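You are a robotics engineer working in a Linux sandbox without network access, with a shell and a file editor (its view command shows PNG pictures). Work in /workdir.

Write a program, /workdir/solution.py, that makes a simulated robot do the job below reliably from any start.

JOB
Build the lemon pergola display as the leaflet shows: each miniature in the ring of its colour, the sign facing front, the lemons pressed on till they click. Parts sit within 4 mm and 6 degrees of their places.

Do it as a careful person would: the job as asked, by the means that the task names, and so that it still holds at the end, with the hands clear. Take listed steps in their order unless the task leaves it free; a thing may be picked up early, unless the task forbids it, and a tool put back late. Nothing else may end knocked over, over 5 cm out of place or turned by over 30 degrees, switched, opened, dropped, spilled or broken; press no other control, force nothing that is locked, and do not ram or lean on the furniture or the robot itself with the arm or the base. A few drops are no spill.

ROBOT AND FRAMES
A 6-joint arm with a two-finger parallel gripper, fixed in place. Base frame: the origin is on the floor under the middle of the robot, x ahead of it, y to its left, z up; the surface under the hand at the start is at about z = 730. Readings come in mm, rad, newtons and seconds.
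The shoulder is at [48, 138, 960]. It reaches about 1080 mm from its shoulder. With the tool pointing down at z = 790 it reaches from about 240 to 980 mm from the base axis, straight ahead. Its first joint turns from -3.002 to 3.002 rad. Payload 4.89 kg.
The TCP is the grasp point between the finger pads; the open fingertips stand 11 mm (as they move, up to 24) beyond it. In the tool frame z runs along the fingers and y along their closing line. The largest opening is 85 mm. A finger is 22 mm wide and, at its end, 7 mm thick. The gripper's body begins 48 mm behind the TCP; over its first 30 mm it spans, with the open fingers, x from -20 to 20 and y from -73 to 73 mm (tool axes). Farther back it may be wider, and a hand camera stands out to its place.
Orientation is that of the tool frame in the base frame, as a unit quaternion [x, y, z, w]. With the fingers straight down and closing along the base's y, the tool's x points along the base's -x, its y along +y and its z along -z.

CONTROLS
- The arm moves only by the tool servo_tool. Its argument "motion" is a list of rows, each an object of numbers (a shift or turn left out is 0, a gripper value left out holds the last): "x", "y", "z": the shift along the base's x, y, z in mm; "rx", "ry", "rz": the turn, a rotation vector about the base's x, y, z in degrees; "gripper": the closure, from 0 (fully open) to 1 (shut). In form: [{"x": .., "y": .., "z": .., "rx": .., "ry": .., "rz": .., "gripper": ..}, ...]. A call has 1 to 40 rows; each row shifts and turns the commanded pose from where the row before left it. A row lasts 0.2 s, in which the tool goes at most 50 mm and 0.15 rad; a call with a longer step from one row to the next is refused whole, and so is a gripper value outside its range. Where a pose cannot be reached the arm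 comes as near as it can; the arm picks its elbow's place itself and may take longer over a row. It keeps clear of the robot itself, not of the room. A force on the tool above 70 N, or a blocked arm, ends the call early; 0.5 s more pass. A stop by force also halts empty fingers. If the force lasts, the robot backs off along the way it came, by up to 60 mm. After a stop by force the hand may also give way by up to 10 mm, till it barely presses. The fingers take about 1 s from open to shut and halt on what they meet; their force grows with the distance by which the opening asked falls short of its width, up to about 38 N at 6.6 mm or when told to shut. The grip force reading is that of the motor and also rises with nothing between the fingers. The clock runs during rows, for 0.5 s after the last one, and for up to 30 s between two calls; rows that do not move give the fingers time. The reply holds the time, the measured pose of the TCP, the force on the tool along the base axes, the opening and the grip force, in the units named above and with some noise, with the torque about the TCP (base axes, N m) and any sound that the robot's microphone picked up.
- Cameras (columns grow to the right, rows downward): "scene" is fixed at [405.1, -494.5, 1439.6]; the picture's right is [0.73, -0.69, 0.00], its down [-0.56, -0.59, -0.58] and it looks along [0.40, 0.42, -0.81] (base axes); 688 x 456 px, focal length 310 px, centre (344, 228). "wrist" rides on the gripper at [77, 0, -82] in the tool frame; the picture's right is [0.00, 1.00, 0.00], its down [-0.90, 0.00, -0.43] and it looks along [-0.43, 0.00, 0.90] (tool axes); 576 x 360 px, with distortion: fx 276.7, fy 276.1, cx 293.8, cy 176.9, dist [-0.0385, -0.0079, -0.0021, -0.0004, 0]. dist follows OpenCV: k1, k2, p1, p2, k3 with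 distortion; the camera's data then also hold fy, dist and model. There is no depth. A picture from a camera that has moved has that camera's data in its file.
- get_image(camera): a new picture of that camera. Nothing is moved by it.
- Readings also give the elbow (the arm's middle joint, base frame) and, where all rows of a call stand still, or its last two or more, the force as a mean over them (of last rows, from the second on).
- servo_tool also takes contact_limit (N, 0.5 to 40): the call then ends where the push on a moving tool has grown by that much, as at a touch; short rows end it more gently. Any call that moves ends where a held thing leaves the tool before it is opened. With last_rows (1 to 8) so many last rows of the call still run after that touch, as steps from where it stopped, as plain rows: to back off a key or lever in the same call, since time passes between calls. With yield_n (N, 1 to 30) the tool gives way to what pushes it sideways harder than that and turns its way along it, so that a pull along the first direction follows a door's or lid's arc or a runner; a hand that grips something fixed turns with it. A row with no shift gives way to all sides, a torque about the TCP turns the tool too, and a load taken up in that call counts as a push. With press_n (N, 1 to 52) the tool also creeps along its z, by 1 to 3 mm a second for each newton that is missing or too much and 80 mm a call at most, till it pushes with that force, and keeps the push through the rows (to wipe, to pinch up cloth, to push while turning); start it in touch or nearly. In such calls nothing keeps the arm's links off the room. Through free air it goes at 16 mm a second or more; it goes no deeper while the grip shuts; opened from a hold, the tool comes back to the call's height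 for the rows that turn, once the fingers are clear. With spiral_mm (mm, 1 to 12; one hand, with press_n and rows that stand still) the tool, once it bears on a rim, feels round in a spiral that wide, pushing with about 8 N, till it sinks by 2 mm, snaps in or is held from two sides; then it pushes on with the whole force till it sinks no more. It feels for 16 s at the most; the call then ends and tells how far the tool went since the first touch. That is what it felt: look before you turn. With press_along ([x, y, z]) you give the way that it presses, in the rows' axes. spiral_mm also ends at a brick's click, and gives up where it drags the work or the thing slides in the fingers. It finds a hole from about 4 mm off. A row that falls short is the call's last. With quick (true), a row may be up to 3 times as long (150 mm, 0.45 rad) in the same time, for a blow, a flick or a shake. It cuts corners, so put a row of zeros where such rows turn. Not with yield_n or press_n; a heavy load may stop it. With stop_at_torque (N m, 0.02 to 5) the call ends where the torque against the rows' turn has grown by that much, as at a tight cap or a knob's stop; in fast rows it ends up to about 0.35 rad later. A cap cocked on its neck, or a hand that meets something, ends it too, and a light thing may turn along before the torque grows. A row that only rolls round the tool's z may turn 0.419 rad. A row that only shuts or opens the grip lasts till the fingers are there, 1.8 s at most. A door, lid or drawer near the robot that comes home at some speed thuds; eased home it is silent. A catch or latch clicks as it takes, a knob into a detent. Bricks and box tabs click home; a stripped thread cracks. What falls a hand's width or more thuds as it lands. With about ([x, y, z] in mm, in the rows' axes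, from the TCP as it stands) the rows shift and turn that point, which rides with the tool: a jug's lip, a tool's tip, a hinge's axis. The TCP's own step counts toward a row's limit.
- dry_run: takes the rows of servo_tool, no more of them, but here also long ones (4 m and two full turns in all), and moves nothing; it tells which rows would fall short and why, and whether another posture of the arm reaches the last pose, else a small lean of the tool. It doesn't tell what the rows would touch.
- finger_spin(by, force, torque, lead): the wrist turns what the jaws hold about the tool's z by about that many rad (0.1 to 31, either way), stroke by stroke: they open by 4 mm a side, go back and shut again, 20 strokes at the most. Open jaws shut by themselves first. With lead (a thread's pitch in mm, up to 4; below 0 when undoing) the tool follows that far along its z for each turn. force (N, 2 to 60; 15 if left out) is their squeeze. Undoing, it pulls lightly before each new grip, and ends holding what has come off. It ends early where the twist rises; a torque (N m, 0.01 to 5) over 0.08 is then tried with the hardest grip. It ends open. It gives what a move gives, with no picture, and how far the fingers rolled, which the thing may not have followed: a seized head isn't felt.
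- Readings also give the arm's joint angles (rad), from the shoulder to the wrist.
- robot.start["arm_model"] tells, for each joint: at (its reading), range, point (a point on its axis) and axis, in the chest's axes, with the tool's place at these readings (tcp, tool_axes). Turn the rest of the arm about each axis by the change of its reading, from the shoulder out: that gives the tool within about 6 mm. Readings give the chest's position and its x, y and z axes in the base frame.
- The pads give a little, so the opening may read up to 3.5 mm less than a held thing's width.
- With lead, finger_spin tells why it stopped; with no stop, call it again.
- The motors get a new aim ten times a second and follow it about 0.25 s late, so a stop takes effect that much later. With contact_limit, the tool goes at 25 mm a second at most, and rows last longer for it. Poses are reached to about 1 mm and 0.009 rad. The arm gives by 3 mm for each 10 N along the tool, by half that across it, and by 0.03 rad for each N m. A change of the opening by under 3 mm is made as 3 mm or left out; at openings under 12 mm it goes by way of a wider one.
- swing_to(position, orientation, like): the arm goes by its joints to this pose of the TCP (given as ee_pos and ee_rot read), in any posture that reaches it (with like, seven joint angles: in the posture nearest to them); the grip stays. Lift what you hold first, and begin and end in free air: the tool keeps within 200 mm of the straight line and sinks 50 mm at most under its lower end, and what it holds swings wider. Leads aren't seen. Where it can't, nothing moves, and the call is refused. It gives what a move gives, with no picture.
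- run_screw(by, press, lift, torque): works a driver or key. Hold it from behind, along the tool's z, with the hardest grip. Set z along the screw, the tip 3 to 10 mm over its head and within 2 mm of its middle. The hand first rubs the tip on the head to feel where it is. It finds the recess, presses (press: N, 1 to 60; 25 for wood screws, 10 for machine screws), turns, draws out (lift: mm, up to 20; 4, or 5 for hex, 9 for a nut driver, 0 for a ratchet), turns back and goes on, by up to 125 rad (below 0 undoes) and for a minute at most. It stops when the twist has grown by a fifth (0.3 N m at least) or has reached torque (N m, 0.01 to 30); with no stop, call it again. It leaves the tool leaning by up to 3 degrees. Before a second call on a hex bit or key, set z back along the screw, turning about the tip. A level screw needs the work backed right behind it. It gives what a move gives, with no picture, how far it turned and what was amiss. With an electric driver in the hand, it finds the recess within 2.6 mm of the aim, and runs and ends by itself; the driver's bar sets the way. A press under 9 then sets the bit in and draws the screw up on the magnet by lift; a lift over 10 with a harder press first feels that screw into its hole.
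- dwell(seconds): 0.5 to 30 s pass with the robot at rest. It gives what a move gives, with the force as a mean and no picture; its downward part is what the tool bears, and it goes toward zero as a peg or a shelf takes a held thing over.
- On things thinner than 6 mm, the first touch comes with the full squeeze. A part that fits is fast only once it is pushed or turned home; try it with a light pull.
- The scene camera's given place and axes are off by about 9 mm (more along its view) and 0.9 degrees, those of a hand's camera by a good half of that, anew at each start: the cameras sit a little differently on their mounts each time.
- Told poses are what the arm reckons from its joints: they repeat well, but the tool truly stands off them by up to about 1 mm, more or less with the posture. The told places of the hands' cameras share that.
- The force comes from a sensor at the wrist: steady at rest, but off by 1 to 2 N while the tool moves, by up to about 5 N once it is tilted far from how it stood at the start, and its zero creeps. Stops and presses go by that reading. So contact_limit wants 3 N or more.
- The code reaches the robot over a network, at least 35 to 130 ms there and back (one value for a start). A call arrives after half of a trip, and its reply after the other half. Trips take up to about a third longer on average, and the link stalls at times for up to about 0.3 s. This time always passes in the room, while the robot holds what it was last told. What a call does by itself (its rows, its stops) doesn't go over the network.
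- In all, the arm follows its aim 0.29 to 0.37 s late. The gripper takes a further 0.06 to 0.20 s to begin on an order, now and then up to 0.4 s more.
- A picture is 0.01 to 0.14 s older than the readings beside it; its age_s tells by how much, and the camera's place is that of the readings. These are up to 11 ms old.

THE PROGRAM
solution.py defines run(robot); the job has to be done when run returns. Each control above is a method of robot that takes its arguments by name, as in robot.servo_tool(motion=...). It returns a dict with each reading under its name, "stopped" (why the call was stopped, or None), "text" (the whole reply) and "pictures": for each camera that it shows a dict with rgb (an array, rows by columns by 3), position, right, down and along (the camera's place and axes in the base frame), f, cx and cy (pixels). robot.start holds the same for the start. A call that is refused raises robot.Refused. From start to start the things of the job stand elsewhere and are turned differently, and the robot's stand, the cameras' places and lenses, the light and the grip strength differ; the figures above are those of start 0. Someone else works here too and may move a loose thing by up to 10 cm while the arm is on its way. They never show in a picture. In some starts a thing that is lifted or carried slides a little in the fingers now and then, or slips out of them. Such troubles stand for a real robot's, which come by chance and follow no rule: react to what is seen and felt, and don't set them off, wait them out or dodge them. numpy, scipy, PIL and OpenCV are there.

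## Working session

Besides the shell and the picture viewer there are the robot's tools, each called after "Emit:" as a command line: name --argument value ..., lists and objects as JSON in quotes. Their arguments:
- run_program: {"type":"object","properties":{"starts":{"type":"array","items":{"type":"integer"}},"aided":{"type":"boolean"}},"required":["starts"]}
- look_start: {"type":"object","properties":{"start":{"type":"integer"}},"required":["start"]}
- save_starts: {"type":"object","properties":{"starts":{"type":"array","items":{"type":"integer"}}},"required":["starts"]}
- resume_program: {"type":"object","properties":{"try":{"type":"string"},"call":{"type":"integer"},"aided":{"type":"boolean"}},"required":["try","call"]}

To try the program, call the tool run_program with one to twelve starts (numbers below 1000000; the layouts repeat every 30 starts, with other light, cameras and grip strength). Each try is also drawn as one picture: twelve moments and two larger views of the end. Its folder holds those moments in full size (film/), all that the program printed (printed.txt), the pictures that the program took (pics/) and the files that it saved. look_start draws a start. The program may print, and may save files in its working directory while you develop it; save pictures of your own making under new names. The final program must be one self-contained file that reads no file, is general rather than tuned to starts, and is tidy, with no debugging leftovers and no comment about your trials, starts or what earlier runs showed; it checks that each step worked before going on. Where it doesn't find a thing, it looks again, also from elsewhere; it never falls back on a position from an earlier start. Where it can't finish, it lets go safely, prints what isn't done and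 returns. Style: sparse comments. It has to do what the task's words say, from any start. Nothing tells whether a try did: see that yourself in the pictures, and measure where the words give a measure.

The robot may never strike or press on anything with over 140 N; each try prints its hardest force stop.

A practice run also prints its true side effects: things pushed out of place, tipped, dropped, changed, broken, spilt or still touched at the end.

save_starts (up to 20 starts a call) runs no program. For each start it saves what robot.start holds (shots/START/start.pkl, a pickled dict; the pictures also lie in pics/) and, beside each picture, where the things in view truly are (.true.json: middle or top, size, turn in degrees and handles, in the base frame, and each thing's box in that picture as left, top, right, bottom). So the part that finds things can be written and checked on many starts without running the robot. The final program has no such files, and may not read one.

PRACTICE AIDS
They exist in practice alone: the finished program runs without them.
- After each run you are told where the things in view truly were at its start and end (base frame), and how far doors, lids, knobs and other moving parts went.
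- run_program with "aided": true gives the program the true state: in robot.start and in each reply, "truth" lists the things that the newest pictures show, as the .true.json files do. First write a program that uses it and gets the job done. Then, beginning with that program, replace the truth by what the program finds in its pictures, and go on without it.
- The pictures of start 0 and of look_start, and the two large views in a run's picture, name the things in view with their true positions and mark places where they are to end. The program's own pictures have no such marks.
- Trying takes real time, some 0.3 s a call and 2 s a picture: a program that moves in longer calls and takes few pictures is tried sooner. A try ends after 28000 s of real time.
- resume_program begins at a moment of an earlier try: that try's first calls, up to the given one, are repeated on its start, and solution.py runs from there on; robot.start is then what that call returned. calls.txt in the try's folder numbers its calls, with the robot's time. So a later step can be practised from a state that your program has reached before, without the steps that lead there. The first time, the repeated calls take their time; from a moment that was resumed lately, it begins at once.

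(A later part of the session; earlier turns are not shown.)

```bash
cd /workdir && cat src/d_find.py src/b_shapes.py
```

```text
# ---------------------------------------------------------------- finding things

class Thing:
    """A shape at a pose; miniatures also have a colour."""

    def __init__(self, shape, pose, colour=None):
        self.shape, self.pose, self.colour = shape, pose, colour

    @property
    def boxes(self):
        return moved(self.pose, self.shape.boxes)

    @property
    def middle(self):
        return apply(self.pose, self.shape.middle)

    def __str__(self):
        return f"{self.colour} {self.shape.name}" if self.colour else self.shape.name


def boxes_of(things):
    return [b for thing in things for b in thing.boxes]


class Ground:
    """A grid over a rectangle of the table, on which pictures are laid out flat."""

    def __init__(self, low, high, step):
        self.step, self.pixels = step, {}
        self.xy = np.stack(np.meshgrid(*[np.arange(a, b, step) for a, b in zip(low, high)], indexing="ij"), -1)

    def flat(self, view, image, z):
        if (view, z) not in self.pixels:
            self.pixels[view, z] = view.project(np.dstack([self.xy, np.full(self.xy.shape[:2], z)])).astype(np.float32)
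        return sample(image, self.pixels[view, z])

    def blend(self, views, image_of, z, sharpness=4, least=1e-6):
        """The mean of the views' images on the plane at z; near and steep views count most."""
        total, weight = 0, least
        for view in views:
            height = view.eye[2] - z
            w = (300 * height / (((self.xy - view.eye[:2]) ** 2).sum(2) + height ** 2)) ** sharpness
            w = (w * self.flat(view, view.free, z)).astype(np.float32)[..., None]
            total, weight = total + w * np.atleast_3d(self.flat(view, image_of(view), z)), weight + w
        return np.squeeze(total / weight)

    def votes(self, views, tint, z):
        return self.blend(views, lambda view: view.tint(tint), z, 1, 0.3)

    def disc(self, outer, inner=-1.0):
        n = int(outer / self.step) + 1
        r = np.hypot(*np.mgrid[-n:n + 1, -n:n + 1]) * self.step
        kernel = ((r <= outer) & (r > inner)).astype(np.float32)
        return kernel / kernel.sum()

    def peaks(self, merit, apart, count, least):
        tops = np.argwhere((merit == ndimage.maximum_filter(merit, int(2 * apart / self.step) + 1)) & (merit > least))
        return sorted(map(tuple, tops), key=lambda top: -merit[top])[:count]

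    def spots(self, image, radius, count, least, z):
        """The places of round bright spots."""
        merit = (cv2.filter2D(image, -1, self.disc(radius))
                 - 0.5 * cv2.filter2D(image, -1, self.disc(2.8 * radius, 2 * radius)))
        return [shift(*self.xy[top], z) for top in self.peaks(merit, 1.2 * radius, count, least)]

    def patches(self, image, inner, outer, yaws, count, apart, z):
        """The poses at which the rectangle inner is brighter than the rest of the rectangle outer."""
        n = int(np.hypot(*np.abs(outer).reshape(2, 2).max(1)) / self.step) + 2
        grid = np.moveaxis(np.mgrid[-n:n + 1, -n:n + 1], 0, -1) * self.step
        best, best_yaw = np.zeros(image.shape), np.zeros(image.shape)
        for yaw in yaws:
            x, y = np.moveaxis(grid @ turn(Z, yaw)[:2, :2], -1, 0)
            a, b = (np.clip(np.min([x - r[0], r[1] - x, y - r[2], r[3] - y], 0) / self.step + 0.5, 0, 1)
                    for r in (inner, outer))
            merit = cv2.filter2D(image.astype(np.float32), -1, a / a.sum() - (b - a) / (b - a).sum())
            best_yaw[merit > best] = yaw
            best = np.maximum(best, merit)
        return [shift(*self.xy[top], z) @ turn(Z, best_yaw[top]) for top in self.peaks(best, apart, count, 1e-3)]


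def nearest_views(views, shape, T, count=4, blockers=()):
    points = apply(T, shape.skin[::len(shape.skin) // 30 + 1])
    merits = [view.sees(points, blockers).mean() / norm(view.eye - points.mean(0)) for view in views]
    return [views[k] for k in np.argsort(merits)[::-1][:count] if merits[k] > 0]


def find_plinth(view, z):
    """The plinth's pose in one view, from its row of rings, its holes and its slot."""
    ground = Ground(view.eye[:2] - [350, 600], view.eye[:2] + [600, 600], 2.0)
    pale = ground.flat(view, view.smooth.min(2), z)
    shown = cv2.erode(ground.flat(view, view.free, z), np.ones((5, 5)))

    def darker(inner, outer):
        return np.clip(cv2.filter2D(pale, -1, outer) / (cv2.filter2D(pale, -1, inner) + 5) - 1, -0.3, 0.6) * shown

    ring = np.minimum(darker(ground.disc(20.6, 16), ground.disc(27, 22)), darker(ground.disc(20.6, 16), ground.disc(12)))
    spot = darker(ground.disc(5), ground.disc(14, 9))
    ring, spot = cv2.dilate(ring, np.ones((3, 3))), cv2.dilate(spot, np.ones((5, 5)))
    marks = [(ring, p, 2) for p in RINGS] + [(spot, p, 1) for p in HOLES]
    marks += [(spot, (x, SLOT_Y), 1) for x in (-50, -25, 0, 25, 50)]
    best = (-np.inf, None)
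    for yaw in range(0, 360, 3):
        R = turn(Z, yaw)
        merit = sum(weight * np.roll(image, -np.rint(R[:2, :2] @ p / ground.step).astype(int), (0, 1))
                    for image, p, weight in marks)
        if merit.max() > best[0]:
            best = merit.max(), shift(*ground.xy[np.unravel_index(merit.argmax(), merit.shape)], z) @ R
    return fit(PLINTH, best[1], [view], (6, 6, 6, 0.01, 0.01, 0.05), scan=8)


def find_plinth_again(views, plinth, blockers):
    """The pose of a plinth that may have been shifted, with parts on it; blockers are given in its frame."""
    ground = Ground(plinth[:2, 3] - 330, plinth[:2, 3] + 330, 3.0)
    pale, yaw = ground.blend(views, lambda view: view.log.min(2), plinth[2, 3]), round(heading(plinth[:, 0]))
    seeds = ground.patches(pale, (-130, 130, -80, 80), (-145, 145, -95, 95), range(yaw - 44, yaw + 45, 2), 3, 20, plinth[2, 3])
    fits = [fit(PLINTH, T, nearest_views(views, PLINTH, T), (8, 8, 0.3, 0, 0, 0.04), 10, moved(T, blockers))
            for T in [plinth] + seeds]
    T, merit = max(fits, key=lambda f: f[1])
    if merit < 0.4:
        raise Trouble("the plinth is not to be seen")
    return T


def find_fixtures(views, near, z):
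    """The table, the leaflet and the two trays, for the bench around the point near."""
    ground = Ground(near[:2] - [400, 800], near[:2] + [520, 800], 4.0)
    image = ground.blend(views, lambda view: view.log, z)
    across, along = (norm(np.gradient(image, axis=k), axis=2) for k in (0, 1))
    x = ground.xy[:, 0, 0]
    front = x[(np.quantile(across[:, 70:-70], 0.3, axis=1) * (x < near[0])).argmax()]
    sides = np.quantile(along[(x > front + 10) & (x < front + 400)], 0.3, axis=0)
    middle = ground.xy[0, (sides[:-300] + sides[300:]).argmax() + 150, 1]
    table = fit(TABLE, shift(front, middle, z), views, (6, 6, 0.1, 0, 0, 0.01), scan=8)[0]
    top = (ground.xy[..., 0] > front) & (np.abs(ground.xy[..., 1] - middle) < 595)
    back = top & (ground.xy[..., 0] > front + 300) & (norm(ground.xy - near[:2], axis=2) > 160)

    def best(shape, seeds):
        fits = [fit(shape, T, nearest_views(views, shape, T), (14, 14, 0.1, 0, 0, 0.04), scan=28) for T in seeds]
        T, merit = max(fits, key=lambda f: f[1], default=(None, 0))
        if merit < 0.3:
            raise Trouble(f"the {shape.name} is not to be seen")
        return Thing(shape, T)

    pale, warm = image.min(2), image[..., 0] - image[..., 2]
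    edges = ground.patches(back * np.maximum(pale - np.median(pale[back]), 0), (-208, 208, 8, 24), (-232, 232, -16, 24),
                           range(-130, -49, 2), 10, 16, z)
    boards = ground.patches(top * np.clip(warm - np.median(warm[top]), 0, 0.25), (-142, 142, -148, 148),
                            (-165, 165, -170, 170), range(0, 180, 5), 3, 120, z)
    boards = [T @ turn(Z, a) for T in boards for a in range(0, 360, 90)]
    return Thing(TABLE, table), best(LEAFLET, edges), best(RACK_TRAY, boards), best(RAIL_TRAY, boards)


def resting(shape, place, R, boxes, steepest=0.3):
    """The pose of a shape turned by R with its middle over place, let down onto the boxes along place's x."""
    points = apply(R, shape.skin - shape.middle)
    along = np.linspace(-0.9, 0.9, 41) * points[:, 0].max() * (0.3 if shape is LEMON else 1)
    levels = np.arange(-1, 45, 2.0)
    probes = apply(place, [(x, 0, z) for x in along for z in levels])
    heights = ((distances(boxes, probes) < 0).reshape(len(along), -1) * (levels + 1)).max(1)
    slopes = np.linspace(-steepest, steepest, 61) * (shape is not LEMON)
    centres = (heights - slopes[:, None] * along).max(1)
    k = (centres + np.abs(slopes)).argmin()
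    return place @ shift(z=centres[k] - points[:, 2].min()) @ turn(Y, -np.degrees(slopes[k])) @ R @ shift(*-shape.middle)


def merit_of(thing, views, blockers):
    """How well the views bear out a thing: its outline's support, weighed by its colours."""
    shape, T = thing.shape, thing.pose
    bonus = sum(weight * tinted(views, T, blockers, *mark) for weight, *mark in shape.marks)
    colour = tinted(views, T, blockers, shape.tint or thing.colour, shape.core)
    return (support(shape, T, views, blockers)[0] + bonus) * np.clip(2 * colour - 0.5, 0.1, 1)


def refit(thing, views, blockers=(), scan=0.0, doubt=1.0):
    """The thing moved onto the views' edges; doubt scales how far it may go."""
    shape = thing.shape
    prone = isinstance(shape, Turned) and thing.pose[2, 2] < 0.9
    slack = np.r_[6.0, 6.0, 2.0 if shape is SIGN else 6.0, (0.15, 0.1, 0) if prone else shape.wobble] * doubt
    T = fit(shape, thing.pose, views, slack, scan, blockers, placed(thing.pose, thing.middle))[0]
    return Thing(shape, T, thing.colour)


def jogged(thing, moves):
    """The thing after each of the moves, which are given in its own axes about its middle."""
    about = thing.pose @ shift(*thing.shape.middle)
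    return [Thing(thing.shape, about @ move @ shift(*-thing.shape.middle), thing.colour) for move in moves]


def identify(guesses, views, blockers, scan, thorough=False):
    """The best of several guesses at one thing, fitted, and its merit."""
    def ranked(things):
        return sorted(((merit_of(thing, views, blockers), thing) for thing in things), key=lambda r: -r[0])

    best = ranked([refit(guess, views, blockers, scan) for guess in guesses])[0][1]
    if thorough and isinstance(best.shape, Block):
        best = refit(ranked(jogged(best, [shift(x) for x in range(-60, 61, 2)]))[0][1], views, blockers)
    if best.shape is SIGN or (thorough and isinstance(best.shape, Block)):
        # Long parallel edges are easily taken for one another.
        jogs = [shift(y=y, z=z) for y in range(-8, 9, 4) for z in (-7, -2, 2, 7)]
        best = ranked([best] + [refit(other, views, blockers) for other in jogged(best, jogs)])[0][1]
    best = ranked([best] + [refit(other, views, blockers, 3.0) for other in jogged(best, best.shape.flips)])[0][1]
    if thorough and best.shape is LEMON:
        # A lemon may lean on an edge at any angle.
        for size in (25, 10):
            jogs = [turn(X, a) @ turn(Y, b) for a, b in product((-size, 0, size), repeat=2)]
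            best = ranked([best] + [refit(other, views, blockers, 4.0) for other in jogged(best, jogs)])[0][1]
    return best, merit_of(best, views, blockers)


def ways_to_rest(shape, place, boxes):
    """The poses in which a beam, a rafter or a lemon may rest at a place."""
    if shape is LEMON:
        return [place @ shift(z=TRAY_HEIGHT)] + [resting(shape, place @ turn(Z, yaw), turn(Y, 90), boxes)
                                                 for yaw in range(0, 360, 30)]
    poses = [resting(shape, place, turn(X, roll), boxes, steepest)
             for roll in {BEAM: (0, 30, -30), RAFTER: (0, 90)}.get(shape, ()) for steepest in (0.02, 0.3)]
    return poses[::2] + [T for level, T in zip(poses[::2], poses[1::2]) if angle(T[:3, 0], level[:3, 0]) > 2]


def guesses_for(shape, colour, ground, views, fixtures, plinth, raised):
    """Where parts of a kind may be: for each spot, the ways in which one could rest there.

    raised is how far above the usual heights to look.
    """
    table_z, boxes = fixtures[0].pose[2, 3], boxes_of([*fixtures[2:], plinth])
    z, upright, prone = table_z + raised, np.eye(4), turn(Y, 90)

    def bars(tint, length, width, count):
        ridges = []
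        for height in (12, 28 - raised / 2):
            dark = -ground.blend(views, lambda view: view.log[..., 2], z + height)
            ridge = cv2.morphologyEx(dark, cv2.MORPH_TOPHAT, (ground.disc(22) > 0).astype(np.uint8))
            ridges.append(np.minimum(ridge, 0.8) * ground.votes(views, tint, z + height))
        x, y = length / 2, width / 2
        return ground.patches(np.sqrt(np.mean(ridges, 0)), (-x, x, -y, y), (-x - 30, x + 30, -y - 4, y + 4),
                              range(0, 180, 2), count, 8, table_z)

    def spots(tint, heights, radius, count, least):
        return ground.spots(np.min([ground.votes(views, tint, z + h) for h in heights], 0), radius, count, least, table_z)

    if shape is BOTTLE:
        for T in spots(colour, [106], 7, 2, 0.3):
            yield [resting(shape, T, upright, boxes)]
        for T in spots(colour, [19], 7, 3, 0.4):
            yield [resting(shape, T @ turn(Z, yaw) @ shift(x=-44), prone, boxes) for yaw in range(0, 360, 15)]
    elif shape is POST:
        for T in spots("dark", [55, 100, 145], 5, 7, 0.2):
            yield [T @ shift(z=TRAY_HEIGHT)]
        for T in bars("dark", 156, 14, 8):
            yield [resting(shape, T @ turn(Z, yaw) @ shift(x=15), prone, boxes) for yaw in (0, 180)]
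    elif shape is LEMON:
        for T in spots("yellow", [21], 12, 9, 0.3):
            yield ways_to_rest(shape, T, boxes)
    elif shape is SIGN:
        yield [fixtures[3].pose @ HOLDER]
        for T in ground.patches(ground.votes(views, "clay", z + 46), (-65, 65, -3, 3), (-85, 85, -9, 9),
                                range(0, 180, 3), 3, 10, table_z):
            yield [resting(shape, T, upright, boxes)]
    else:
        for T in bars(shape.tint, shape.size[0], 17, 6 if shape is BEAM else 16):
            yield ways_to_rest(shape, T, boxes)


def overlaps(thing, boxes):
    core = apply(thing.pose, thing.shape.middle + 0.6 * (thing.shape.skin - thing.shape.middle))
    return (distances(boxes, core) < 0).mean() > 0.08


def find_parts(wanted, views, fixtures, built, earlier=(), misses=()):
    """Looks for the wanted parts, given as (shape, colour); gives those that it finds.

    earlier: where parts were seen before; misses: finds that a near look did not bear out.
    """
    table = fixtures[0].pose[:3, 3]
    ground = Ground(table[:2] - [30, 600], table[:2] + [640, 600], 2.0)
    candidates, known, trays = [], boxes_of(built), boxes_of(fixtures[2:])
    for shape, colour in dict.fromkeys(wanted):
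        count = wanted.count((shape, colour))
        for poses in chain(([t.pose] for t in earlier if (t.shape, t.colour) == (shape, colour)),
                           *(guesses_for(shape, colour, ground, views, fixtures, built[0], up) for up in (0, 22))):
            if not count:
                break
            if distances(known, apply(poses[0], shape.middle)[None])[0] > 1:
                near = nearest_views(views, shape, poses[0], 4, known)
                thing, merit = identify([Thing(shape, T, colour) for T in poses], near, known + trays, 9.0)
                failed = sum(t.shape is shape and norm(t.middle - thing.middle) < 15 for t in misses)
                margin = merit - shape.likely - max(0, norm(thing.middle[:2]) - 1060) / 500
                thing.merit = merit  # DEV
                if margin > -0.08 and thing.middle[0] > table[0] + 8:
                    candidates.append((margin - 0.15 * failed, thing))
                if margin > 0.2 and not failed and not overlaps(thing, known):
                    known, count = known + thing.boxes, count - 1
    found, wanted = [], list(wanted)
    for margin, thing in sorted(candidates, key=lambda c: -c[0]):
        if (thing.shape, thing.colour) in wanted and not overlaps(thing, boxes_of([*fixtures, *built, *found])):
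            found.append(thing)
            wanted.remove((thing.shape, thing.colour))
    return found
# ---------------------------------------------------------------- the kit

class Shape:
    """What all shapes have; the parts of the kit get the rest from describe."""

    def __init__(self, name, boxes, points):
        self.name, self.boxes, self.skin = name, boxes, points
        self.size, self.middle = np.ptp(points, axis=0), (points.min(0) + points.max(0)) / 2

    def describe(self, tint, core, likely, wobble, flips=(), marks=()):
        """tint: its colour, which the points of core show; likely: the least merit of a true find;
        wobble: the doubt in a rough guess at its turn; flips: turns that leave it looking much the same;
        marks: what tells those apart, as (weight, colour, points, their outward directions)."""
        self.tint, self.core, self.likely, self.wobble, self.flips, self.marks = tint, core, likely, wobble, flips, marks


class Block(Shape):
    """A shape with flat faces: boxes for its body, and its edges as points with tangents."""

    def __init__(self, name, boxes, edges):
        super().__init__(name, boxes, skin(boxes, max(7, boxes[0][1].max() / 20)))
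        self.points, self.tangents = joined(edges)

    def outline(self, eye):
        seen = ~hidden(self.boxes, self.points, eye, -0.05)
        return self.points[seen], self.tangents[seen]


class Turned(Shape):
    """A shape that is round about its z: its profile as (z, radius), the stretches of it
    that have a clear outline, the spacing of points on that, and its rims."""

    def __init__(self, name, profile, flanks, pitch, rims, boxes):
        self.flanks, self.pitch = np.concatenate([np.arange(a, b, pitch / 12) for a, b in flanks]), pitch
        self.z, self.r = np.array(profile, float).T
        self.rims = joined([circle(0, 0, z, r, n) for z, r, n in rims])
        levels = np.linspace(0, self.z[-1], int(self.z[-1] / 6) + 2)
        super().__init__(name, boxes, np.vstack([circle(0, 0, z, self.radius(z), 12)[0] for z in levels]))

    def radius(self, z):
        return np.interp(z, self.z, self.r, left=0, right=0)

    def band(self, levels):
        """Points around the shape at these levels, and their outward directions."""
        points = np.vstack([circle(0, 0, z, self.radius(z), 20)[0] for z in levels])
        slope = self.radius(points[:, 2] + 0.5) - self.radius(points[:, 2] - 0.5)
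        return points, unit(np.c_[unit(points[:, :2]), -slope])

    def outline(self, eye):
        z = self.flanks
        r, slope = self.radius(z), self.radius(z + 0.5) - self.radius(z - 0.5)
        cosine = (r - slope * (z - eye[2])) / max(norm(eye[:2]), 0.1)
        z, r, slope, cosine = (v[np.abs(cosine) < 1] for v in (z, r, slope, cosine))
        spaced = np.diff(np.floor((z + np.abs(np.diff(r * cosine, prepend=0)).cumsum()) / self.pitch), prepend=-1) > 0
        z, r, slope, cosine = (np.tile(v[spaced], 2) for v in (z, r, slope, cosine))
        a = np.arctan2(eye[1], eye[0]) + np.arccos(cosine) * np.repeat([1, -1], len(z) // 2)
        flank = np.c_[r * np.cos(a), r * np.sin(a), z]
        along = unit(np.cross(np.c_[np.cos(a), np.sin(a), -slope], eye - flank))
        points, tangents = joined([(flank, along), self.rims])
        ray = points[:, None] + np.geomspace(1, 90, 20)[:, None] * unit(eye - points)[:, None]
        seen = (np.hypot(ray[..., 0], ray[..., 1]) > self.radius(ray[..., 2]) - 0.15).all(1)
        return points[seen], tangents[seen]


def curve(profile):
    z, r = np.array(profile, float).T
    fine = np.linspace(z[0], z[-1], 90)
    return np.c_[fine, PchipInterpolator(z, r)(fine)]


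def notched_bar(name, length, width, height, notches, gap, depth, side, extra=()):
    """A bar along x with notches in its top (side 1) or its bottom (side -1)."""
    x, y, top = length / 2, width / 2, side * height / 2
    floor = top - side * depth
    cuts = [-x] + [n + s * gap / 2 for n in notches for s in (-1, 1)] + [x]
    boxes = [box(-x, x, -y, y, -top, floor)]
    edges = loop([(-x, -y, -top), (x, -y, -top), (x, y, -top), (-x, y, -top)]) + list(extra)
    for a, b in zip(cuts[::2], cuts[1::2]):
        boxes.append(box(a, b, -y, y, -top, top))
        edges += loop([(a, -y, top), (b, -y, top), (b, y, top), (a, y, top)], 4)
    edges += [line((e, -y, z), (e, y, z), 2) for e in (-x, x) for z in (-top, top)]
    for s in (-y, y):
        edges += [line((e, s, -top), (e, s, top), 4) for e in (-x, x)]
        for a, b in zip(cuts[1:-1:2], cuts[2::2]):
            edges += [line((a, s, top), (a, s, floor)), line((a, s, floor), (b, s, floor)),
                      line((b, s, floor), (b, s, top))]
    return Block(name, boxes, edges)


TABLE_Z, PLINTH_HEIGHT, TRAY_HEIGHT = 730.0, 28.0, 8.0
RINGS = [(x, 5.0) for x in (-86, -43, 0, 43, 86)]
HOLES = [(x, y) for y in (-55.0, 55.0) for x in (-110.0, 110.0)]
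NOTCHES = (-72.0, -24.0, 24.0, 72.0)
SLOT_Y = -60.0

# The plinth's frame lies in the middle of its top; its front is towards -y.
PLINTH = Block("plinth", [box(-130, 130, -80, 80, -PLINTH_HEIGHT, 0)],
               loop([(-130.1, -80.1, 0), (130.1, -80.1, 0), (130.1, 80.1, 0), (-130.1, 80.1, 0)], 9)
               + loop([(-65.7, -63, 0), (65.7, -63, 0), (65.7, -57, 0), (-65.7, -57, 0)], 7)
               + [circle(x, y, 0, 20.6, 24) for x, y in RINGS] + [circle(x, y, 0, 7.15, 16) for x, y in HOLES])
DISPLAY = Block("display", [box(-135, 135, -85, 85, 0, 195)], lid(-135, 135, -85, 85, 195, 30))
BEAM = notched_bar("beam", 269.6, 15.6, 15.6, NOTCHES, 11.0, 6.0, 1,
                   [circle(x, 0, z, 4.1, 10) for x in (-110, 110) for z in (-7.8, 7.8)])
RAFTER = notched_bar("rafter", 169.6, 9.85, 15.6, (-55, 55), 17.0, 6.0, -1)
# The sign stands on its frame's origin; its face is towards -y.
SIGN = Block("sign", [box(-65, 65, -2.6, 2.6, 0, 42)],
             [line((-65, y, z), (65, y, z), 5) for y in (-2.6, 2.6) for z in (0, 42)]
             + [line((x, y, 0), (x, y, 42), 3) for x in (-65, 65) for y in (-2.6, 2.6)]
             + [line((x, -2, z), (x, 2, z), 0.6) for x in (-65, 65) for z in (0, 42)])
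BOTTLE = Turned("miniature",
                [(0, 14.9), (15.9, 14.9), (16, 15.2), (49, 15.2), (49.1, 14.9), (60, 14.5), (68, 13), (76, 9.7),
                 (81, 7.6), (88.4, 7.5), (88.5, 8.85), (102, 8.85)],
                [(18, 48), (90, 101)], 2.5,
                [(0.5, 14.7, 28), (16, 15.2, 28), (22.5, 15.2, 28), (42.5, 15.2, 28), (49, 15.2, 28), (88.5, 8.85, 20), (102, 8.85, 24)],
                [box(-14, 14, -14, 14, 0, 74), box(-8.8, 8.8, -8.8, 8.8, 74, 102)])
POST = Turned("post", [(0, 6.75), (156.8, 6.75), (156.9, 3.7), (184, 3.7), (186, 2.2)],
              [(3, 154), (159, 183)], 4.0,
              [(0, 6.75, 20), (156.8, 6.75, 24), (186, 2.2, 8)],
              [box(-6.7, 6.7, -6.7, 6.7, 0, 156), box(-3.7, 3.7, -3.7, 3.7, 156, 186)])
# A lemon's frame lies in the mouth of its socket.
LEMON = Turned("lemon",
               curve([(0, 7.7), (3, 10), (8, 12.5), (14, 14.3), (20, 14.9), (26, 14), (32, 11.2), (37, 7.3), (40, 3.5),
                      (41, 2.7), (43.3, 2.2), (44.2, 0.8)]),
               [(1, 43)], 2.0, [(0, 7.7, 24), (3, 10, 28), (0, 4, 12)],
               [box(-13.5, 13.5, -13.5, 13.5, 5, 33), box(-7, 7, -7, 7, 0, 42)])

BOTTLE.describe(None, circle(0, 0, 93, 6, 8)[0], 0.33, (0.004, 0.004, 0))
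POST.describe("brown", line((0, 0, 30), (0, 0, 150))[0], 0.4, (0.06, 0.06, 0))
LEMON.describe("yellow", np.vstack([circle(0, 0, z, r, 8)[0] for z, r in ((12, 10), (20, 12), (28, 10), (35, 5))]),
               0.34, (0.08, 0.08, 0), [turn(Y, 180)],
               [(0.2, "green", *LEMON.band([2.2])), (-0.9, "green", *LEMON.band([34, 37, 39]))])
SIGN.describe("clay", line((-50, 0, 42), (50, 0, 42))[0], 0.3, (0.03, 0.02, 0.02), [turn(Z, 180)],
              [(0.1, tint, line((-50, y, 28), (50, y, 28))[0], unit(y * Y)) for tint, y in (("clay", 2.6), ("pale", -2.6))])
BEAM.describe("brown", line(-130 * X, 130 * X)[0], 0.35, (0.15, 0.05, 0.04), [turn(X, a) for a in (90, 180, 270)])
RAFTER.describe("oak", line(-80 * X, 80 * X)[0], 0.42, (0.1, 0.07, 0.05), [turn(X, 180)])


def tray(name, width, depth, fittings):
    """A board on the table, with fittings given as (x0, x1, y0, y1, top)."""
    solids = [(-width / 2, width / 2, -depth / 2, depth / 2, TRAY_HEIGHT)] + fittings
    return Block(name, [box(*s[:4], 0, s[4]) for s in solids], [edge for s in solids for edge in lid(*s, 14)])


PEGS = [(x, -91.0) for x in (-102, -34, 34, 102)]
HOLDER = shift(105.5, -55.5, TRAY_HEIGHT) @ turn(Z, -90)
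RACK_TRAY = tray("tray with the rack", 280, 280, [(-124, 124, 84, 116, 28)]
                 + [(x - 3, x + 3, y - 3, y + 3, 17) for x, y in PEGS])
RAIL_TRAY = tray("tray with the rails", 290, 310,
                 [(-135, 55, y - 4, y + 4, 16) for y in (-25.5, -86)] + [(x - 4, x + 4, 72, 150, 16) for x in (-48, 48)]
                 + [(93, 102, -129, 17, 18), (109, 118, -129, 17, 18)])
# The table's frame lies in the middle of its front edge. Walls stand to its right and behind it,
# a door stands out from the right wall, and another table adjoins it on the left.
TABLE = Block("table", [box(0, 780, -600, 600, -60, 0)], lid(0, 780, -600, 600, 0, 30))
ROOM = [box(-1200, 900, -800, -595, -800, 1400), box(740, 900, -800, 1400, -800, 1400),
        box(-1200, -98, -800, -480, -800, 1400), box(0, 780, 600, 1400, -60, 60)]
SLANT = shift(z=5) @ turn(X, -30)
LEAFLET = Block("leaflet", moved(SLANT, [box(-210, 210, 0, 10, 0, 305)]) + [box(-210, 210, 10, 170, 0, 10)],
                [line(*apply(SLANT, ends), 12) for ends in ([(-210, 0, 0), (210, 0, 0)], [(-210, 0, 0), (-210, 0, 200)],
                                                            [(210, 0, 0), (210, 0, 200)])])


# ---------------------------------------------------------------- the hand

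CAMERA_AT = np.array([77.0, 0.0, -82.0])


def fingertip(opening):
    """How far the fingertips stand beyond the TCP."""
    return np.sqrt(56.8 ** 2 - (opening / 2 - 5.4) ** 2) - 32.0


@lru_cache(maxsize=None)
def hand_boxes(opening):
    """The fingers' pads and links, then the body and its camera, in the tool frame."""
    def link(a, b, half_x, half_y):
        a, b = np.r_[0, a], np.r_[0, b]
        return shift(*(a + b) / 2) @ swing(Z, b - a), np.array([half_x, half_y, norm(b - a) / 2 + 2])

    y, tip = opening / 2, fingertip(opening)
    bend = np.arcsin(37.1 / 56.8) - np.arcsin((y - 5.4) / 56.8) - 0.13
    knuckle = (30.6 + 31.8 * np.cos(bend), -83.4 + 31.8 * np.sin(bend))
    outer, inner = (y + 25.2, tip - 51.4), (y + 7.3, tip - 44.9)
    finger = [box(-11, 11, y, y + 7, tip - 38, tip), box(-8, 8, y + 5, y + 13, tip - 45, tip - 17),
              link((y + 12, tip - 38), outer, 13.5, 7), link(outer, knuckle, 13.5, 7),
              link(inner, (12.7, -76.9), 19.5, 6.5), link(knuckle, (30.6, -83.4), 12, 7)]
    body = [box(-20, 20, -25, 25, -78, -48), box(-36, 36, -38, 38, -190, -72), box(-58, -30, -18, 18, -145, -100),
            box(30, 85, -8, 8, -130, -100),
            (shift(*CAMERA_AT) @ turn(Y, -25.5) @ shift(z=-17), np.array([18.0, 18.0, 18.0]))]
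    return finger + moved(turn(Z, 180), finger) + body


@lru_cache(maxsize=None)
def hand_skin(opening):
    """Clouds of points on the pads, the links and the body, each with the room that it needs."""
    boxes = hand_boxes(opening)
    return [(skin([boxes[0], boxes[6]], 6), 0), (skin(boxes[1:6] + boxes[7:12], 11), 1.5), (skin(boxes[12:], 16), 6)]
```

```bash
cd /workdir && cat src/c_view.py src/z_dev.py dev.py; cat sm.sh lg.sh t26.py
```

```text
# ---------------------------------------------------------------- pictures

# hue, its spread, range of saturation, range of brightness (the plinth's top is 1)
TINTS = {"yellow": (54, 13, (0.42, 9), (0.3, 9)), "orange": (23, 10, (0.54, 9), (0.55, 9)),
         "green": (115, 40, (0.3, 9), (0.1, 9)), "blue": (220, 25, (0.38, 9), (0.3, 9)),
         "red": (354, 13, (0.4, 9), (0.35, 9)), "dark": (20, 18, (0.3, 9), (0.02, 0.45)),
         "brown": (19, 13, (0.3, 9), (0.02, 0.78)), "oak": (28, 11, (0.36, 9), (0.1, 1.1)),
         "clay": (14, 12, (0.28, 9), (0.2, 9)), "pale": (0, 999, (-1, 0.24), (0.3, 9))}
COLOURS = ("yellow", "orange", "green", "blue", "red")


class View:
    """A picture of the hand camera, with the tool's pose and the opening when it was taken."""

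    def __init__(self, picture, tool, opening, mount, white):
        self.rgb = picture["rgb"]
        axes = np.array([picture["right"], picture["down"], picture["along"]]).T
        self.told = placed(twist(np.r_[0, 0, 0, Rotation.from_matrix(axes).as_rotvec()]), picture["position"])
        self.tool, self.opening = tool, opening
        self.focal = np.array([picture["f"], picture.get("fy", picture["f"])])
        self.centre = np.array([picture["cx"], picture["cy"]]) - 0.5
        self.dist = np.array(picture.get("dist", np.zeros(5)), float)
        self.size = np.array(self.rgb.shape[1::-1])
        self.fingers = moved(tool, hand_boxes(round(opening))[:12])
        self.smooth = cv2.GaussianBlur(self.rgb.astype(np.float32), (0, 0), 0.7)
        self.smooth *= 128 / max(np.median(self.smooth), 40)
        self.twin = None
        self.adjust(mount, white)

    def adjust(self, mount, white=None):
        if white is not None:
            balanced = cv2.GaussianBlur((self.rgb / white).astype(np.float32), (0, 0), 0.7)
            self.hsv, self.log, self.tints = cv2.cvtColor(balanced, cv2.COLOR_RGB2HSV), np.log(balanced + 0.04), {}
            self.chroma = balanced @ np.float32([[-325, -160], [600, 160], [-275, 0]])
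        self.pose = self.told @ mount
        self.eye = self.pose[:3, 3]

    def moved_to(self, tool):
        """The same camera at another pose of the tool, to tell what it would see."""
        other = copy.copy(self)
        other.pose = tool @ inv(self.tool) @ self.pose
        other.eye, other.fingers = other.pose[:3, 3], moved(tool, hand_boxes(85)[:12])
        return other

    def project(self, points):
        c = (points - self.eye) @ self.pose[:3, :3]
        depth = np.maximum(c[..., 2], 1.0)
        x, y = c[..., 0] / depth, c[..., 1] / depth
        r = np.minimum(x * x + y * y, 2.5)
        k1, k2, p1, p2, k3 = self.dist
        gain = 1 + r * (k1 + r * (k2 + r * k3))
        bent = np.stack([x * gain + 2 * p1 * x * y + p2 * (r + 2 * x * x),
                         y * gain + 2 * p2 * x * y + p1 * (r + 2 * y * y)], -1)
        return bent * self.focal + self.centre

    def rays(self, pixels):
        flat = (np.asarray(pixels, float).reshape(-1, 1, 2) - self.centre) / self.focal
        return np.c_[cv2.undistortPoints(flat, np.eye(3), self.dist)[:, 0], np.ones(len(flat))] @ self.pose[:3, :3].T

    def on_plane(self, pixels, z):
        rays = self.rays(pixels)
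        return self.eye + rays * ((z - self.eye[2]) / np.minimum(rays[:, 2], -0.05))[:, None]

    def inside(self, pixels, margin=4):
        return ((pixels > margin) & (pixels < self.size - 1 - margin)).all(-1)

    def sees(self, points, blockers=()):
        return self.inside(self.project(points)) & ~hidden(self.fingers + list(blockers), points, self.eye, 1.0)

    @cached_property
    def free(self):
        """1 where the picture shows the room, 0 where it shows the fingers."""
        mask = np.ones(self.size[::-1], np.float32)
        for finger in self.fingers:
            corners = np.clip(self.project(skin([(finger[0], finger[1] + 1)], 999)), -2000, 2000)
            cv2.fillConvexPoly(mask, cv2.convexHull(corners.astype(np.int32)), 0)
        return cv2.erode(mask, np.ones((5, 5)), borderValue=0)

    def tint(self, name):
        """How well each pixel matches a named colour, from 0 to 1."""
        if name not in self.tints:
            hue, spread, saturation, value = TINTS[name]
            h, s, v = np.moveaxis(self.hsv, 2, 0)
            margins = [(spread - np.abs((h - hue + 180) % 360 - 180)) / 5, (s - saturation[0]) / 0.1,
                       (saturation[1] - s) / 0.1, (v - value[0]) / 0.06, (value[1] - v) / 0.1]
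            self.tints[name] = np.clip(np.min(margins, 0) + 0.5, 0, 1)
        return self.tints[name]

    def normals(self, points, tangents):
        pixels = self.project(points)
        along = unit(self.project(points + 0.2 * tangents) - pixels)
        return pixels, np.stack([-along[..., 1], along[..., 0]], -1)

    def contrast(self, shape, pixels, normals, reach):
        """The colour gradient across the outline, in steps of half a pixel along the normals.

        With a twin picture, only edges count that both show at the same pixels.
        """
        steps = np.arange(-reach - 1, reach + 1.1, 0.5)
        across = pixels[:, None] + steps[:, None] * normals[:, None]
        along = normals[:, None, ::-1] * [1, -1]
        image = self.chroma if shape is LEMON else self.smooth
        colours = sum(sample(image, across + s * along, cv2.INTER_CUBIC) for s in (-1, 0, 1)) / 3
        gradient = norm(colours[:, 2:] - colours[:, :-2], axis=2)
        if self.twin:
            gradient = np.minimum(gradient, self.twin.contrast(shape, pixels, normals, reach)[1])
        return steps[1:-1], gradient

    def edges(self, shape, points, tangents, reach):
        """The picture's edge next to each outline point: pixel, normal and weight."""
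        pixels, normals = self.normals(points, tangents)
        steps, g = self.contrast(shape, pixels, normals, reach)
        peaks = (g[:, 1:-1] >= g[:, :-2]) & (g[:, 1:-1] > g[:, 2:])
        merit = peaks * np.sqrt(g[:, 1:-1]) * np.exp(-0.7 * (steps[1:-1] / reach) ** 2)
        rows, best = np.arange(len(points)), merit.argmax(1) + 1
        a, b, c = g[rows, best - 1], g[rows, best], g[rows, best + 1]
        offset = steps[best] + np.clip(0.25 * (a - c) / np.minimum(a - 2 * b + c, -1e-6), -0.5, 0.5)
        return pixels + offset[:, None] * normals, normals, peaks.any(1) * b ** 2 / (b ** 2 + 100)


def sample(image, pixels, how=cv2.INTER_LINEAR):
    pixels = np.clip(pixels, -9, 9999).astype(np.float32)
    return cv2.remap(image, pixels[..., 0], pixels[..., 1], how)


def outline_in(view, shape, T, blockers=()):
    """The outline points of a shape at T that the view shows, in the shape's frame."""
    points, tangents = shape.outline(apply(inv(T), view.eye))
    if not len(points):
        return points, tangents
    ray = unit(apply(inv(T), view.eye) - points)
    seen = view.sees(apply(T, points), blockers) & (np.abs((ray * tangents).sum(1)) < 0.97)
    return points[seen], tangents[seen]


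def calibrate(views, T, mount):
    """The camera's true seat on its mount and the plinth's pose, from views of the plinth."""
    x = np.r_[mount[:3, 3], rotvec(mount), T[:3, 3], np.radians(heading(T[:, 0]))]

    def unpack(x):
        for view in views:
            view.adjust(twist(x[:6]))
        return twist(np.r_[x[6:9], 0, 0, x[9]])

    def misfit(x):
        T = unpack(x)
        errors = [((view.project(apply(T, points)) - pixels) * normals).sum(1) * weights
                  for view, points, pixels, normals, weights in matches]
        return np.concatenate(errors + [x[:3] / 8, x[3:6] / 0.015])

    unpack(x)
    own = [fit(PLINTH, T, [view], (8, 8, 8, 0.02, 0.02, 0.05), scan=12)[0] for view in views]
    for reach in (2, 1.5, 1.5):
        matches = []
        for view, S in zip(views, own):
            points, tangents = outline_in(view, PLINTH, S)
            matches.append((view, points, *view.edges(PLINTH, apply(S, points), tangents @ S[:3, :3].T, reach)))
        if reach == 2:
            x = least_squares(misfit, x, loss="soft_l1", x_scale="jac").x
        x = least_squares(misfit, x, loss="cauchy", f_scale=0.3, x_scale="jac").x
        own = [unpack(x)] * len(views)
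    return twist(x[:6]), own[0]


def support(shape, T, views, blockers=()):
    """The share of the visible outline that lies on an edge of the pictures, and its number of points."""
    hits = []
    for view in views:
        points, tangents = outline_in(view, shape, T, blockers)
        if len(points):
            found, _, weights = view.edges(shape, apply(T, points), tangents @ T[:3, :3].T, 2)
            hits.append(weights * np.exp(-((found - view.project(apply(T, points))) ** 2).sum(1) / 1.5))
    hits = np.concatenate(hits + [np.zeros(0)])
    return hits.sum() / (len(hits) + 3), len(hits)


def tinted(views, T, blockers, name, points, outward=None):
    """The share of a thing's points that show a colour, of those that face the cameras."""
    points, values = apply(T, points), [np.zeros(0)]
    for view in views:
        seen = view.sees(points, blockers)
        if outward is not None:
            seen &= (unit(view.eye - points) @ T[:3, :3] * outward).sum(1) > 0.1
        values.append(sample(view.tint(name), view.project(points)[None])[0][seen])
    values = np.concatenate(values)
    return values.mean() if len(values) else 0.0


def motion_of(view, points, centre, normals):
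    """How far each point's picture moves along its normal for a small shift and turn about the centre."""
    pixels = view.project(points)
    by_shift = np.stack([((view.project(points + 0.1 * e) - pixels) * normals).sum(1) for e in (X, Y, Z)], 1) / 0.1
    return np.c_[by_shift, np.cross(points - centre, by_shift)]


def fit(shape, T, views, slack, scan=0.0, blockers=(), frame=None):
    """Moves a shape from T onto the pictures' edges; gives the pose and its support.

    slack is the doubt in T as three shifts and three turns (rad) in the given frame, by default
    the base's axes at the shape's origin. With scan, so many mm around T are searched first.
    """
    F = shift(*T[:3, 3]) if frame is None else frame
    axes, slack = F[:3, :3], np.maximum(slack, 1e-5)
    to_base = np.kron(np.eye(2), axes)
    state = np.zeros(6)

    def pose():
        return F @ twist(state) @ inv(F) @ T

    def outlines():
        S = pose()
        for view in views:
            points, tangents = outline_in(view, shape, S, blockers)
            if len(points):
                yield view, apply(S, points), tangents @ S[:3, :3].T

    if scan:
        steps, tables = [], []
        for view, points, tangents in outlines():
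            pixels, normals = view.normals(points, tangents)
            steps.append(motion_of(view, points, F[:3, 3], normals) @ to_base)
            g = view.contrast(shape, pixels, normals, 40)[1]
            g = ndimage.maximum_filter1d(g / (g + 15), 3, axis=1)
            tables.append(g - ndimage.uniform_filter1d(g, 21, axis=1))
        if steps:
            steps, tables = np.vstack(steps), np.vstack(tables)
            rows, rng = np.arange(len(steps)), np.random.default_rng(0)
            spread = slack * scan / slack[:3].max()
            pool = np.zeros((1, 6))
            for width, count in ((1, 4000), (0.3, 1500), (0.1, 800)):
                trials = pool[rng.integers(len(pool), size=count)] + rng.uniform(-1, 1, (count, 6)) * spread * width
                pool = np.vstack([pool, trials])
                cells = np.clip(np.rint(2 * pool @ steps.T + 81), 0, tables.shape[1] - 1).astype(int)
                merit = tables[rows, cells].mean(1) - 0.002 * ((pool / spread) ** 2).sum(1)
                pool = pool[np.argsort(-merit)[:12]]
            state = pool[0]
    for reach in (3, 2.5, 2, 1.5, 1.5):
        rows, errors, weights = [], [], []
        for view, points, tangents in outlines():
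            found, normals, weight = view.edges(shape, points, tangents, reach)
            rows.append(motion_of(view, points, apply(F, state[:3]), normals) @ to_base)
            errors.append(((found - view.project(points)) * normals).sum(1))
            weights.append(weight)
        if not rows:
            return T, 0.0
        J, errors, weights = np.vstack(rows), np.concatenate(errors), np.concatenate(weights)
        step = np.zeros(6)
        for _ in range(4):
            w = weights / (1 + ((errors - J @ step) / (reach / 3)) ** 2)
            step = np.linalg.solve(J.T @ (w[:, None] * J) + np.diag(slack ** -2.0),
                                   J.T @ (w * errors) - state / slack ** 2)
        state = state + step
    return pose(), support(shape, pose(), views, blockers)[0]




# ------- dev harness
import pickle, time, traceback, os
LOG = []
class Proxy:
    def __init__(self, robot, calls=0):
        self.r, self.start, self.Refused, self.calls = robot, robot.start, robot.Refused, calls
    def __getattr__(self, name):
        f = getattr(self.r, name)
        def call(**k):
            out = f(**k); self.calls += 1
            if 't' in out: NOW[0] = out['t']
            for l in out['text'].split('\n'):
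                if any(w in l for w in ('sound', 'heard', 'click', 'thud')) and name != 'get_image': note('SOUND', l)
            return out
        return call
NOW = [0.0]; ROBOT = [None]
def fmt(x):
    if isinstance(x, (float, np.floating)): return f'{x:.2f}'
    if isinstance(x, (np.ndarray, list, tuple)): return '[' + ' '.join(f'{v:.1f}' if isinstance(v, (float, np.floating)) and not isinstance(x, tuple) else fmt(v) for v in x) + ']'
    return str(x)
def note(*a, things=(), views=()):
    text = f'{ROBOT[0].calls:4d} {NOW[0]:6.1f} ' + ' '.join(fmt(x) for x in a)
    open('log.txt', 'a').write(text + '\n')
    if views: LOG.append((text, [(t.shape.name, t.pose.copy(), t.colour) for t in things], [v.call for v in views]))
SHOTS = {}
def _look(self):
    picture = self.robot.get_image(camera="wrist")["pictures"]["wrist"]
    v = View(picture, self.pose, self.opening, self.mount, self.white); v.call = self.robot.calls
    SHOTS[v.call] = ({k: x for k, x in picture.items() if k != 'rgb'}, self.pose.copy(), self.opening)
    return v
Arm.look = _look
Arm.error = lambda self: ((self.pose - self.aim)[:3, 3], 1000 * rotvec(self.pose @ inv(self.aim)))
SH = {s.name: s for s in (PLINTH, BEAM, RAFTER, SIGN, BOTTLE, POST, LEMON, TABLE, LEAFLET, RACK_TRAY, RAIL_TRAY, DISPLAY)}
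def pack(t): return t and (t.shape.name, t.pose.copy(), t.colour)
def unpack(t): return t and Thing(SH[t[0]], t[1], t[2])
CK = {}
def checkpoint(b):
    CK[ROBOT[0].calls] = dict(fixtures=[pack(t) for t in b.fixtures], loose=[pack(t) for t in b.loose], plinth=pack(b.plinth), parts=[pack(s.part) for s in b.sites],
        colours=[s.colour for s in b.sites[:5]], mount=b.arm.mount, white=b.arm.white, aim=b.arm.aim.copy(), model=b.arm.kin.__dict__.copy(), last=(b.arm.pose.copy(), b.arm.opening))
    note('--- checkpoint', sum(bool(s.part) for s in b.sites), 'cpu', time.process_time()); dump(b)
def dump(b):
    pickle.dump(dict(log=LOG, shots=SHOTS, ck=CK, mount=b.arm.mount, white=b.arm.white), open('dump.pkl', 'wb'))
def restore(b, c):
    b.fixtures = tuple(map(unpack, c['fixtures'])); b.loose = list(map(unpack, c['loose'])); b.plinth = unpack(c['plinth'])
    b.sites = sites_in_order(c['colours'])
    for s, p in zip(b.sites, c['parts']): s.part = unpack(p); s.clicked = bool(p) and s.shape is LEMON
    b.arm.mount, b.arm.white = c['mount'], c['white']
_run = run
def run(robot):
    ROBOT[0] = robot = Proxy(robot)
    builders = []
    init, settle = Builder.__init__, Builder.settle_in
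    def _init(self, r):
        if RESUME:
            c = pickle.load(open(f'/workdir/runs/{RESUME[0]}/dump.pkl', 'rb'))['ck'][RESUME[1]]
            Kinematics.__init__ = lambda k, s: k.__dict__.update(c['model'])
            if 'ee_pos' not in r.start:
                r.start = dict(r.start, ee_pos=c['last'][0][:3, 3], ee_rot=Rotation.from_matrix(c['last'][0][:3, :3]).as_quat(), gripper_width=c['last'][1])
            def _settle(self):
                restore(self, c); robot.calls = RESUME[2]; self.arm.note(robot.dwell(seconds=0.5)); self.arm.resync(); self.look()
            Builder.settle_in = _settle
        init(self, r); builders.append(self)
    Builder.__init__ = _init
    try:
        _run(robot)
    except Exception:
        note('CRASH', traceback.format_exc()[-700:]); print(traceback.format_exc()[-200:])
    finally:
        Builder.__init__, Builder.settle_in = init, settle
        if builders: dump(builders[0])
    print('calls', robot.calls, 'cpu', round(time.process_time()))
import glob,pickle,json,time
from tools import montage,load
LIB=''.join(open(f).read() for f in sorted(glob.glob('/workdir/src/[a-y]_*.py')))
open('/workdir/lib.py','w').write(LIB)
from lib import *
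np.set_printoptions(suppress=True,precision=2,linewidth=200)
def oldviews(run,mount):
    out=[]
    for s in pickle.load(open(f'/workdir/runs/{run}/shots.pkl','rb')):
        if 'wrist' not in s['pictures']: continue
        r=s['state'];T=placed(twist(np.r_[0,0,0,Rotation.from_quat(r['ee_rot']).as_rotvec()]),r['ee_pos'])
        out.append(View(s['pictures']['wrist'],T,r['gripper_width'],mount,220.))
    return out
def draw(view,items=(),k=2,mask=False,blockers=(),gamma=1):
    im=cv2.resize((255*(view.rgb/255.)**gamma).astype(np.uint8),None,fx=k,fy=k,interpolation=cv2.INTER_CUBIC)
    if mask:
        m=cv2.resize(view.free,None,fx=k,fy=k)>.5
        im[m!=ndimage.binary_erosion(m,border_value=1)]=(255,0,255)
    cols=[(0,255,0),(255,0,255),(0,255,255),(255,0,0),(0,0,255),(255,255,0)]
    for i,(sh,T) in enumerate(items):
        P,_=outline_in(view,sh,T,blockers)
        for u in view.project(apply(T,P)): cv2.circle(im,tuple(int(round(c*16)) for c in (u+.5)*k-.5),12 if k<3 else 18,cols[i%6],-1,cv2.LINE_AA,4)
    return im
def crop(view,items,pt,size=100,k=4,**kw):
    im=draw(view,items,k,**kw);u=((view.project(np.array(pt,float))+.5)*k).astype(int);s=size*k//2
    im=np.pad(im,((s+400,s+400),(s+400,s+400),(0,0)));u=np.clip(u,-400,[576*k+400,360*k+400])+400
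    return im[u[1]:u[1]+2*s,u[0]:u[0]+2*s]
def survey(s,run='006'):
    S=pickle.load(open(f'/workdir/runs/{run}_start{s}/shots.pkl','rb'))
    M,P=pickle.load(open(f'/workdir/runs/{run}_start{s}/cal.pkl','rb'))
    vs=oldviews(f'{run}_start{s}',M)
    w=np.median(sample(vs[1].rgb,vs[1].project(apply(P,np.array([[[x,y,0] for x in range(-80,81,10) for y in (-35,45,60)]]))))[0],0)
    for v in vs: v.adjust(M,w)
    truth={}
    for x in S:
        for t in x.get('truth',[]): truth[(t['name'],tuple(t['centre']))]=t
    return vs,P,list(truth.values())
def rect(v,T,w,h,res,step=10,gamma=.8):
    x,y=np.meshgrid(np.arange(-w,w,res),np.arange(h,-h,-res))
    im=sample(v.rgb,v.project(apply(T,np.stack([x,y,0*x],-1))),cv2.INTER_CUBIC);im=(255*(im/255.)**gamma).astype(np.uint8);o=im.copy()
    for x in np.arange(-(w//step)*step,w,step): cv2.line(o,(int(round((x+w)/res)),0),(int(round((x+w)/res)),im.shape[0]),(255,0,255) if x%(5*step)==0 else (0,255,255),1)
    for y in np.arange(-(h//step)*step,h,step): cv2.line(o,(0,int(round((h-y)/res))),(im.shape[1],int(round((h-y)/res))),(255,0,255) if y%(5*step)==0 else (0,255,255),1)
    return cv2.addWeighted(im,.7,o,.3,0)
SH={s.name:s for s in (PLINTH,BEAM,RAFTER,SIGN,BOTTLE,POST,LEMON,TABLE,LEAFLET,RACK_TRAY,RAIL_TRAY,DISPLAY)}
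def things(s): return [Thing(SH[n],T,c) for n,T,c in pickle.load(open(f'/workdir/tmp/F{s}.pkl','rb'))]
import lib as _lib
def _note(*a,**k): pass
_lib.note=_note
class Run:
    def __init__(s,name):
        s.dir=(glob.glob(f'/workdir/runs/{name}*')or[name])[0];s.d=pickle.load(open(s.dir+'/dump.pkl','rb'));s.log=s.d['log'];s.cache={}
    def view(s,c):
        if c not in s.cache:
            p,T,w=s.d['shots'][c];f=sorted(glob.glob(f'{s.dir}/pics/*_wrist.png'),key=lambda f:int(f.split('/')[-1].split('_')[0]))
            ks=sorted(s.d['shots']);f=f[len(f)-len(ks)+ks.index(c)]
            s.cache[c]=View(dict(p,rgb=np.ascontiguousarray(cv2.imread(f)[...,::-1])),T,w,s.d['mount'],s.d['white']);s.cache[c].call=c
        return s.cache[c]
    def entries(s,key,name=None,lo=0,hi=1e9):
        for text,ths,calls in s.log:
            if key in text and lo<=int(text.split()[0])<=hi and (name is None or ths[0][0]==name): yield text,[Thing(SH[n],T,c) for n,T,c in ths],[s.view(c) for c in calls]
    def builder(s,call):
        c=s.d['ck'][call];b=Builder.__new__(Builder);b.arm=Arm.__new__(Arm);b.arm.kin=Kinematics.__new__(Kinematics);b.arm.kin.__dict__.update(c['model'])
        u=lambda t:t and Thing(SH[t[0]],t[1],t[2])
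        b.fixtures=tuple(map(u,c['fixtures']));b.loose=list(map(u,c['loose']));b.plinth=u(c['plinth']);b.sites=sites_in_order(c['colours'])
        for x,p in zip(b.sites,c['parts']): x.part=u(p)
        b.arm.aim=b.arm.pose=c['aim'];b.arm.opening=85;b.held=None;b.failed=Counter();b.misses=[];b.view=s.view(max(k for k in s.d['shots'] if k<=call+1));return b
#!/bin/bash
# summary of runs: sm.sh 022
for d in /workdir/runs/$1_start*; do n=$(basename $d); echo "=== $n"; ./lg.sh $n 'TROUBLE|STOP|CRASH|stage|hemmed|tight|set down|touch|thud|crash|pop|press ' ${2:-170} | head -${3:-22}
./lg.sh $n 'lowered|inspect' 200 | awk '{if($3=="inspect"){printf "\n%s:", substr($4,1,3)} else printf " %.1f",$5}' | tr '\n' ' '; echo; done
#!/bin/bash
# lg.sh RUN [grep-pattern] 
cat /workdir/runs/$1*/log.txt | sed 's/stopped in row \([0-9]*\):.*got/row \1/; s/  */ /g' | grep -E "${2:-.}" | cut -c1-${3:-200}
from dev import *
import sys
r=Run(sys.argv[1]);tiles=[]
for key,c in eval(sys.argv[2]):
    for text,ths,vs in r.entries(key,None,c,c):
        for v in vs[-2 if key=='inspect' else -1:]:
            tiles.append(draw(v,[(t.shape,t.pose) for t in ths],1))
if len(tiles)%2: tiles.append(tiles[0]*0)
cv2.imwrite('tmp/a.png',np.vstack([np.hstack(tiles[i:i+2]) for i in range(0,len(tiles),2)])[...,::-1])
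```

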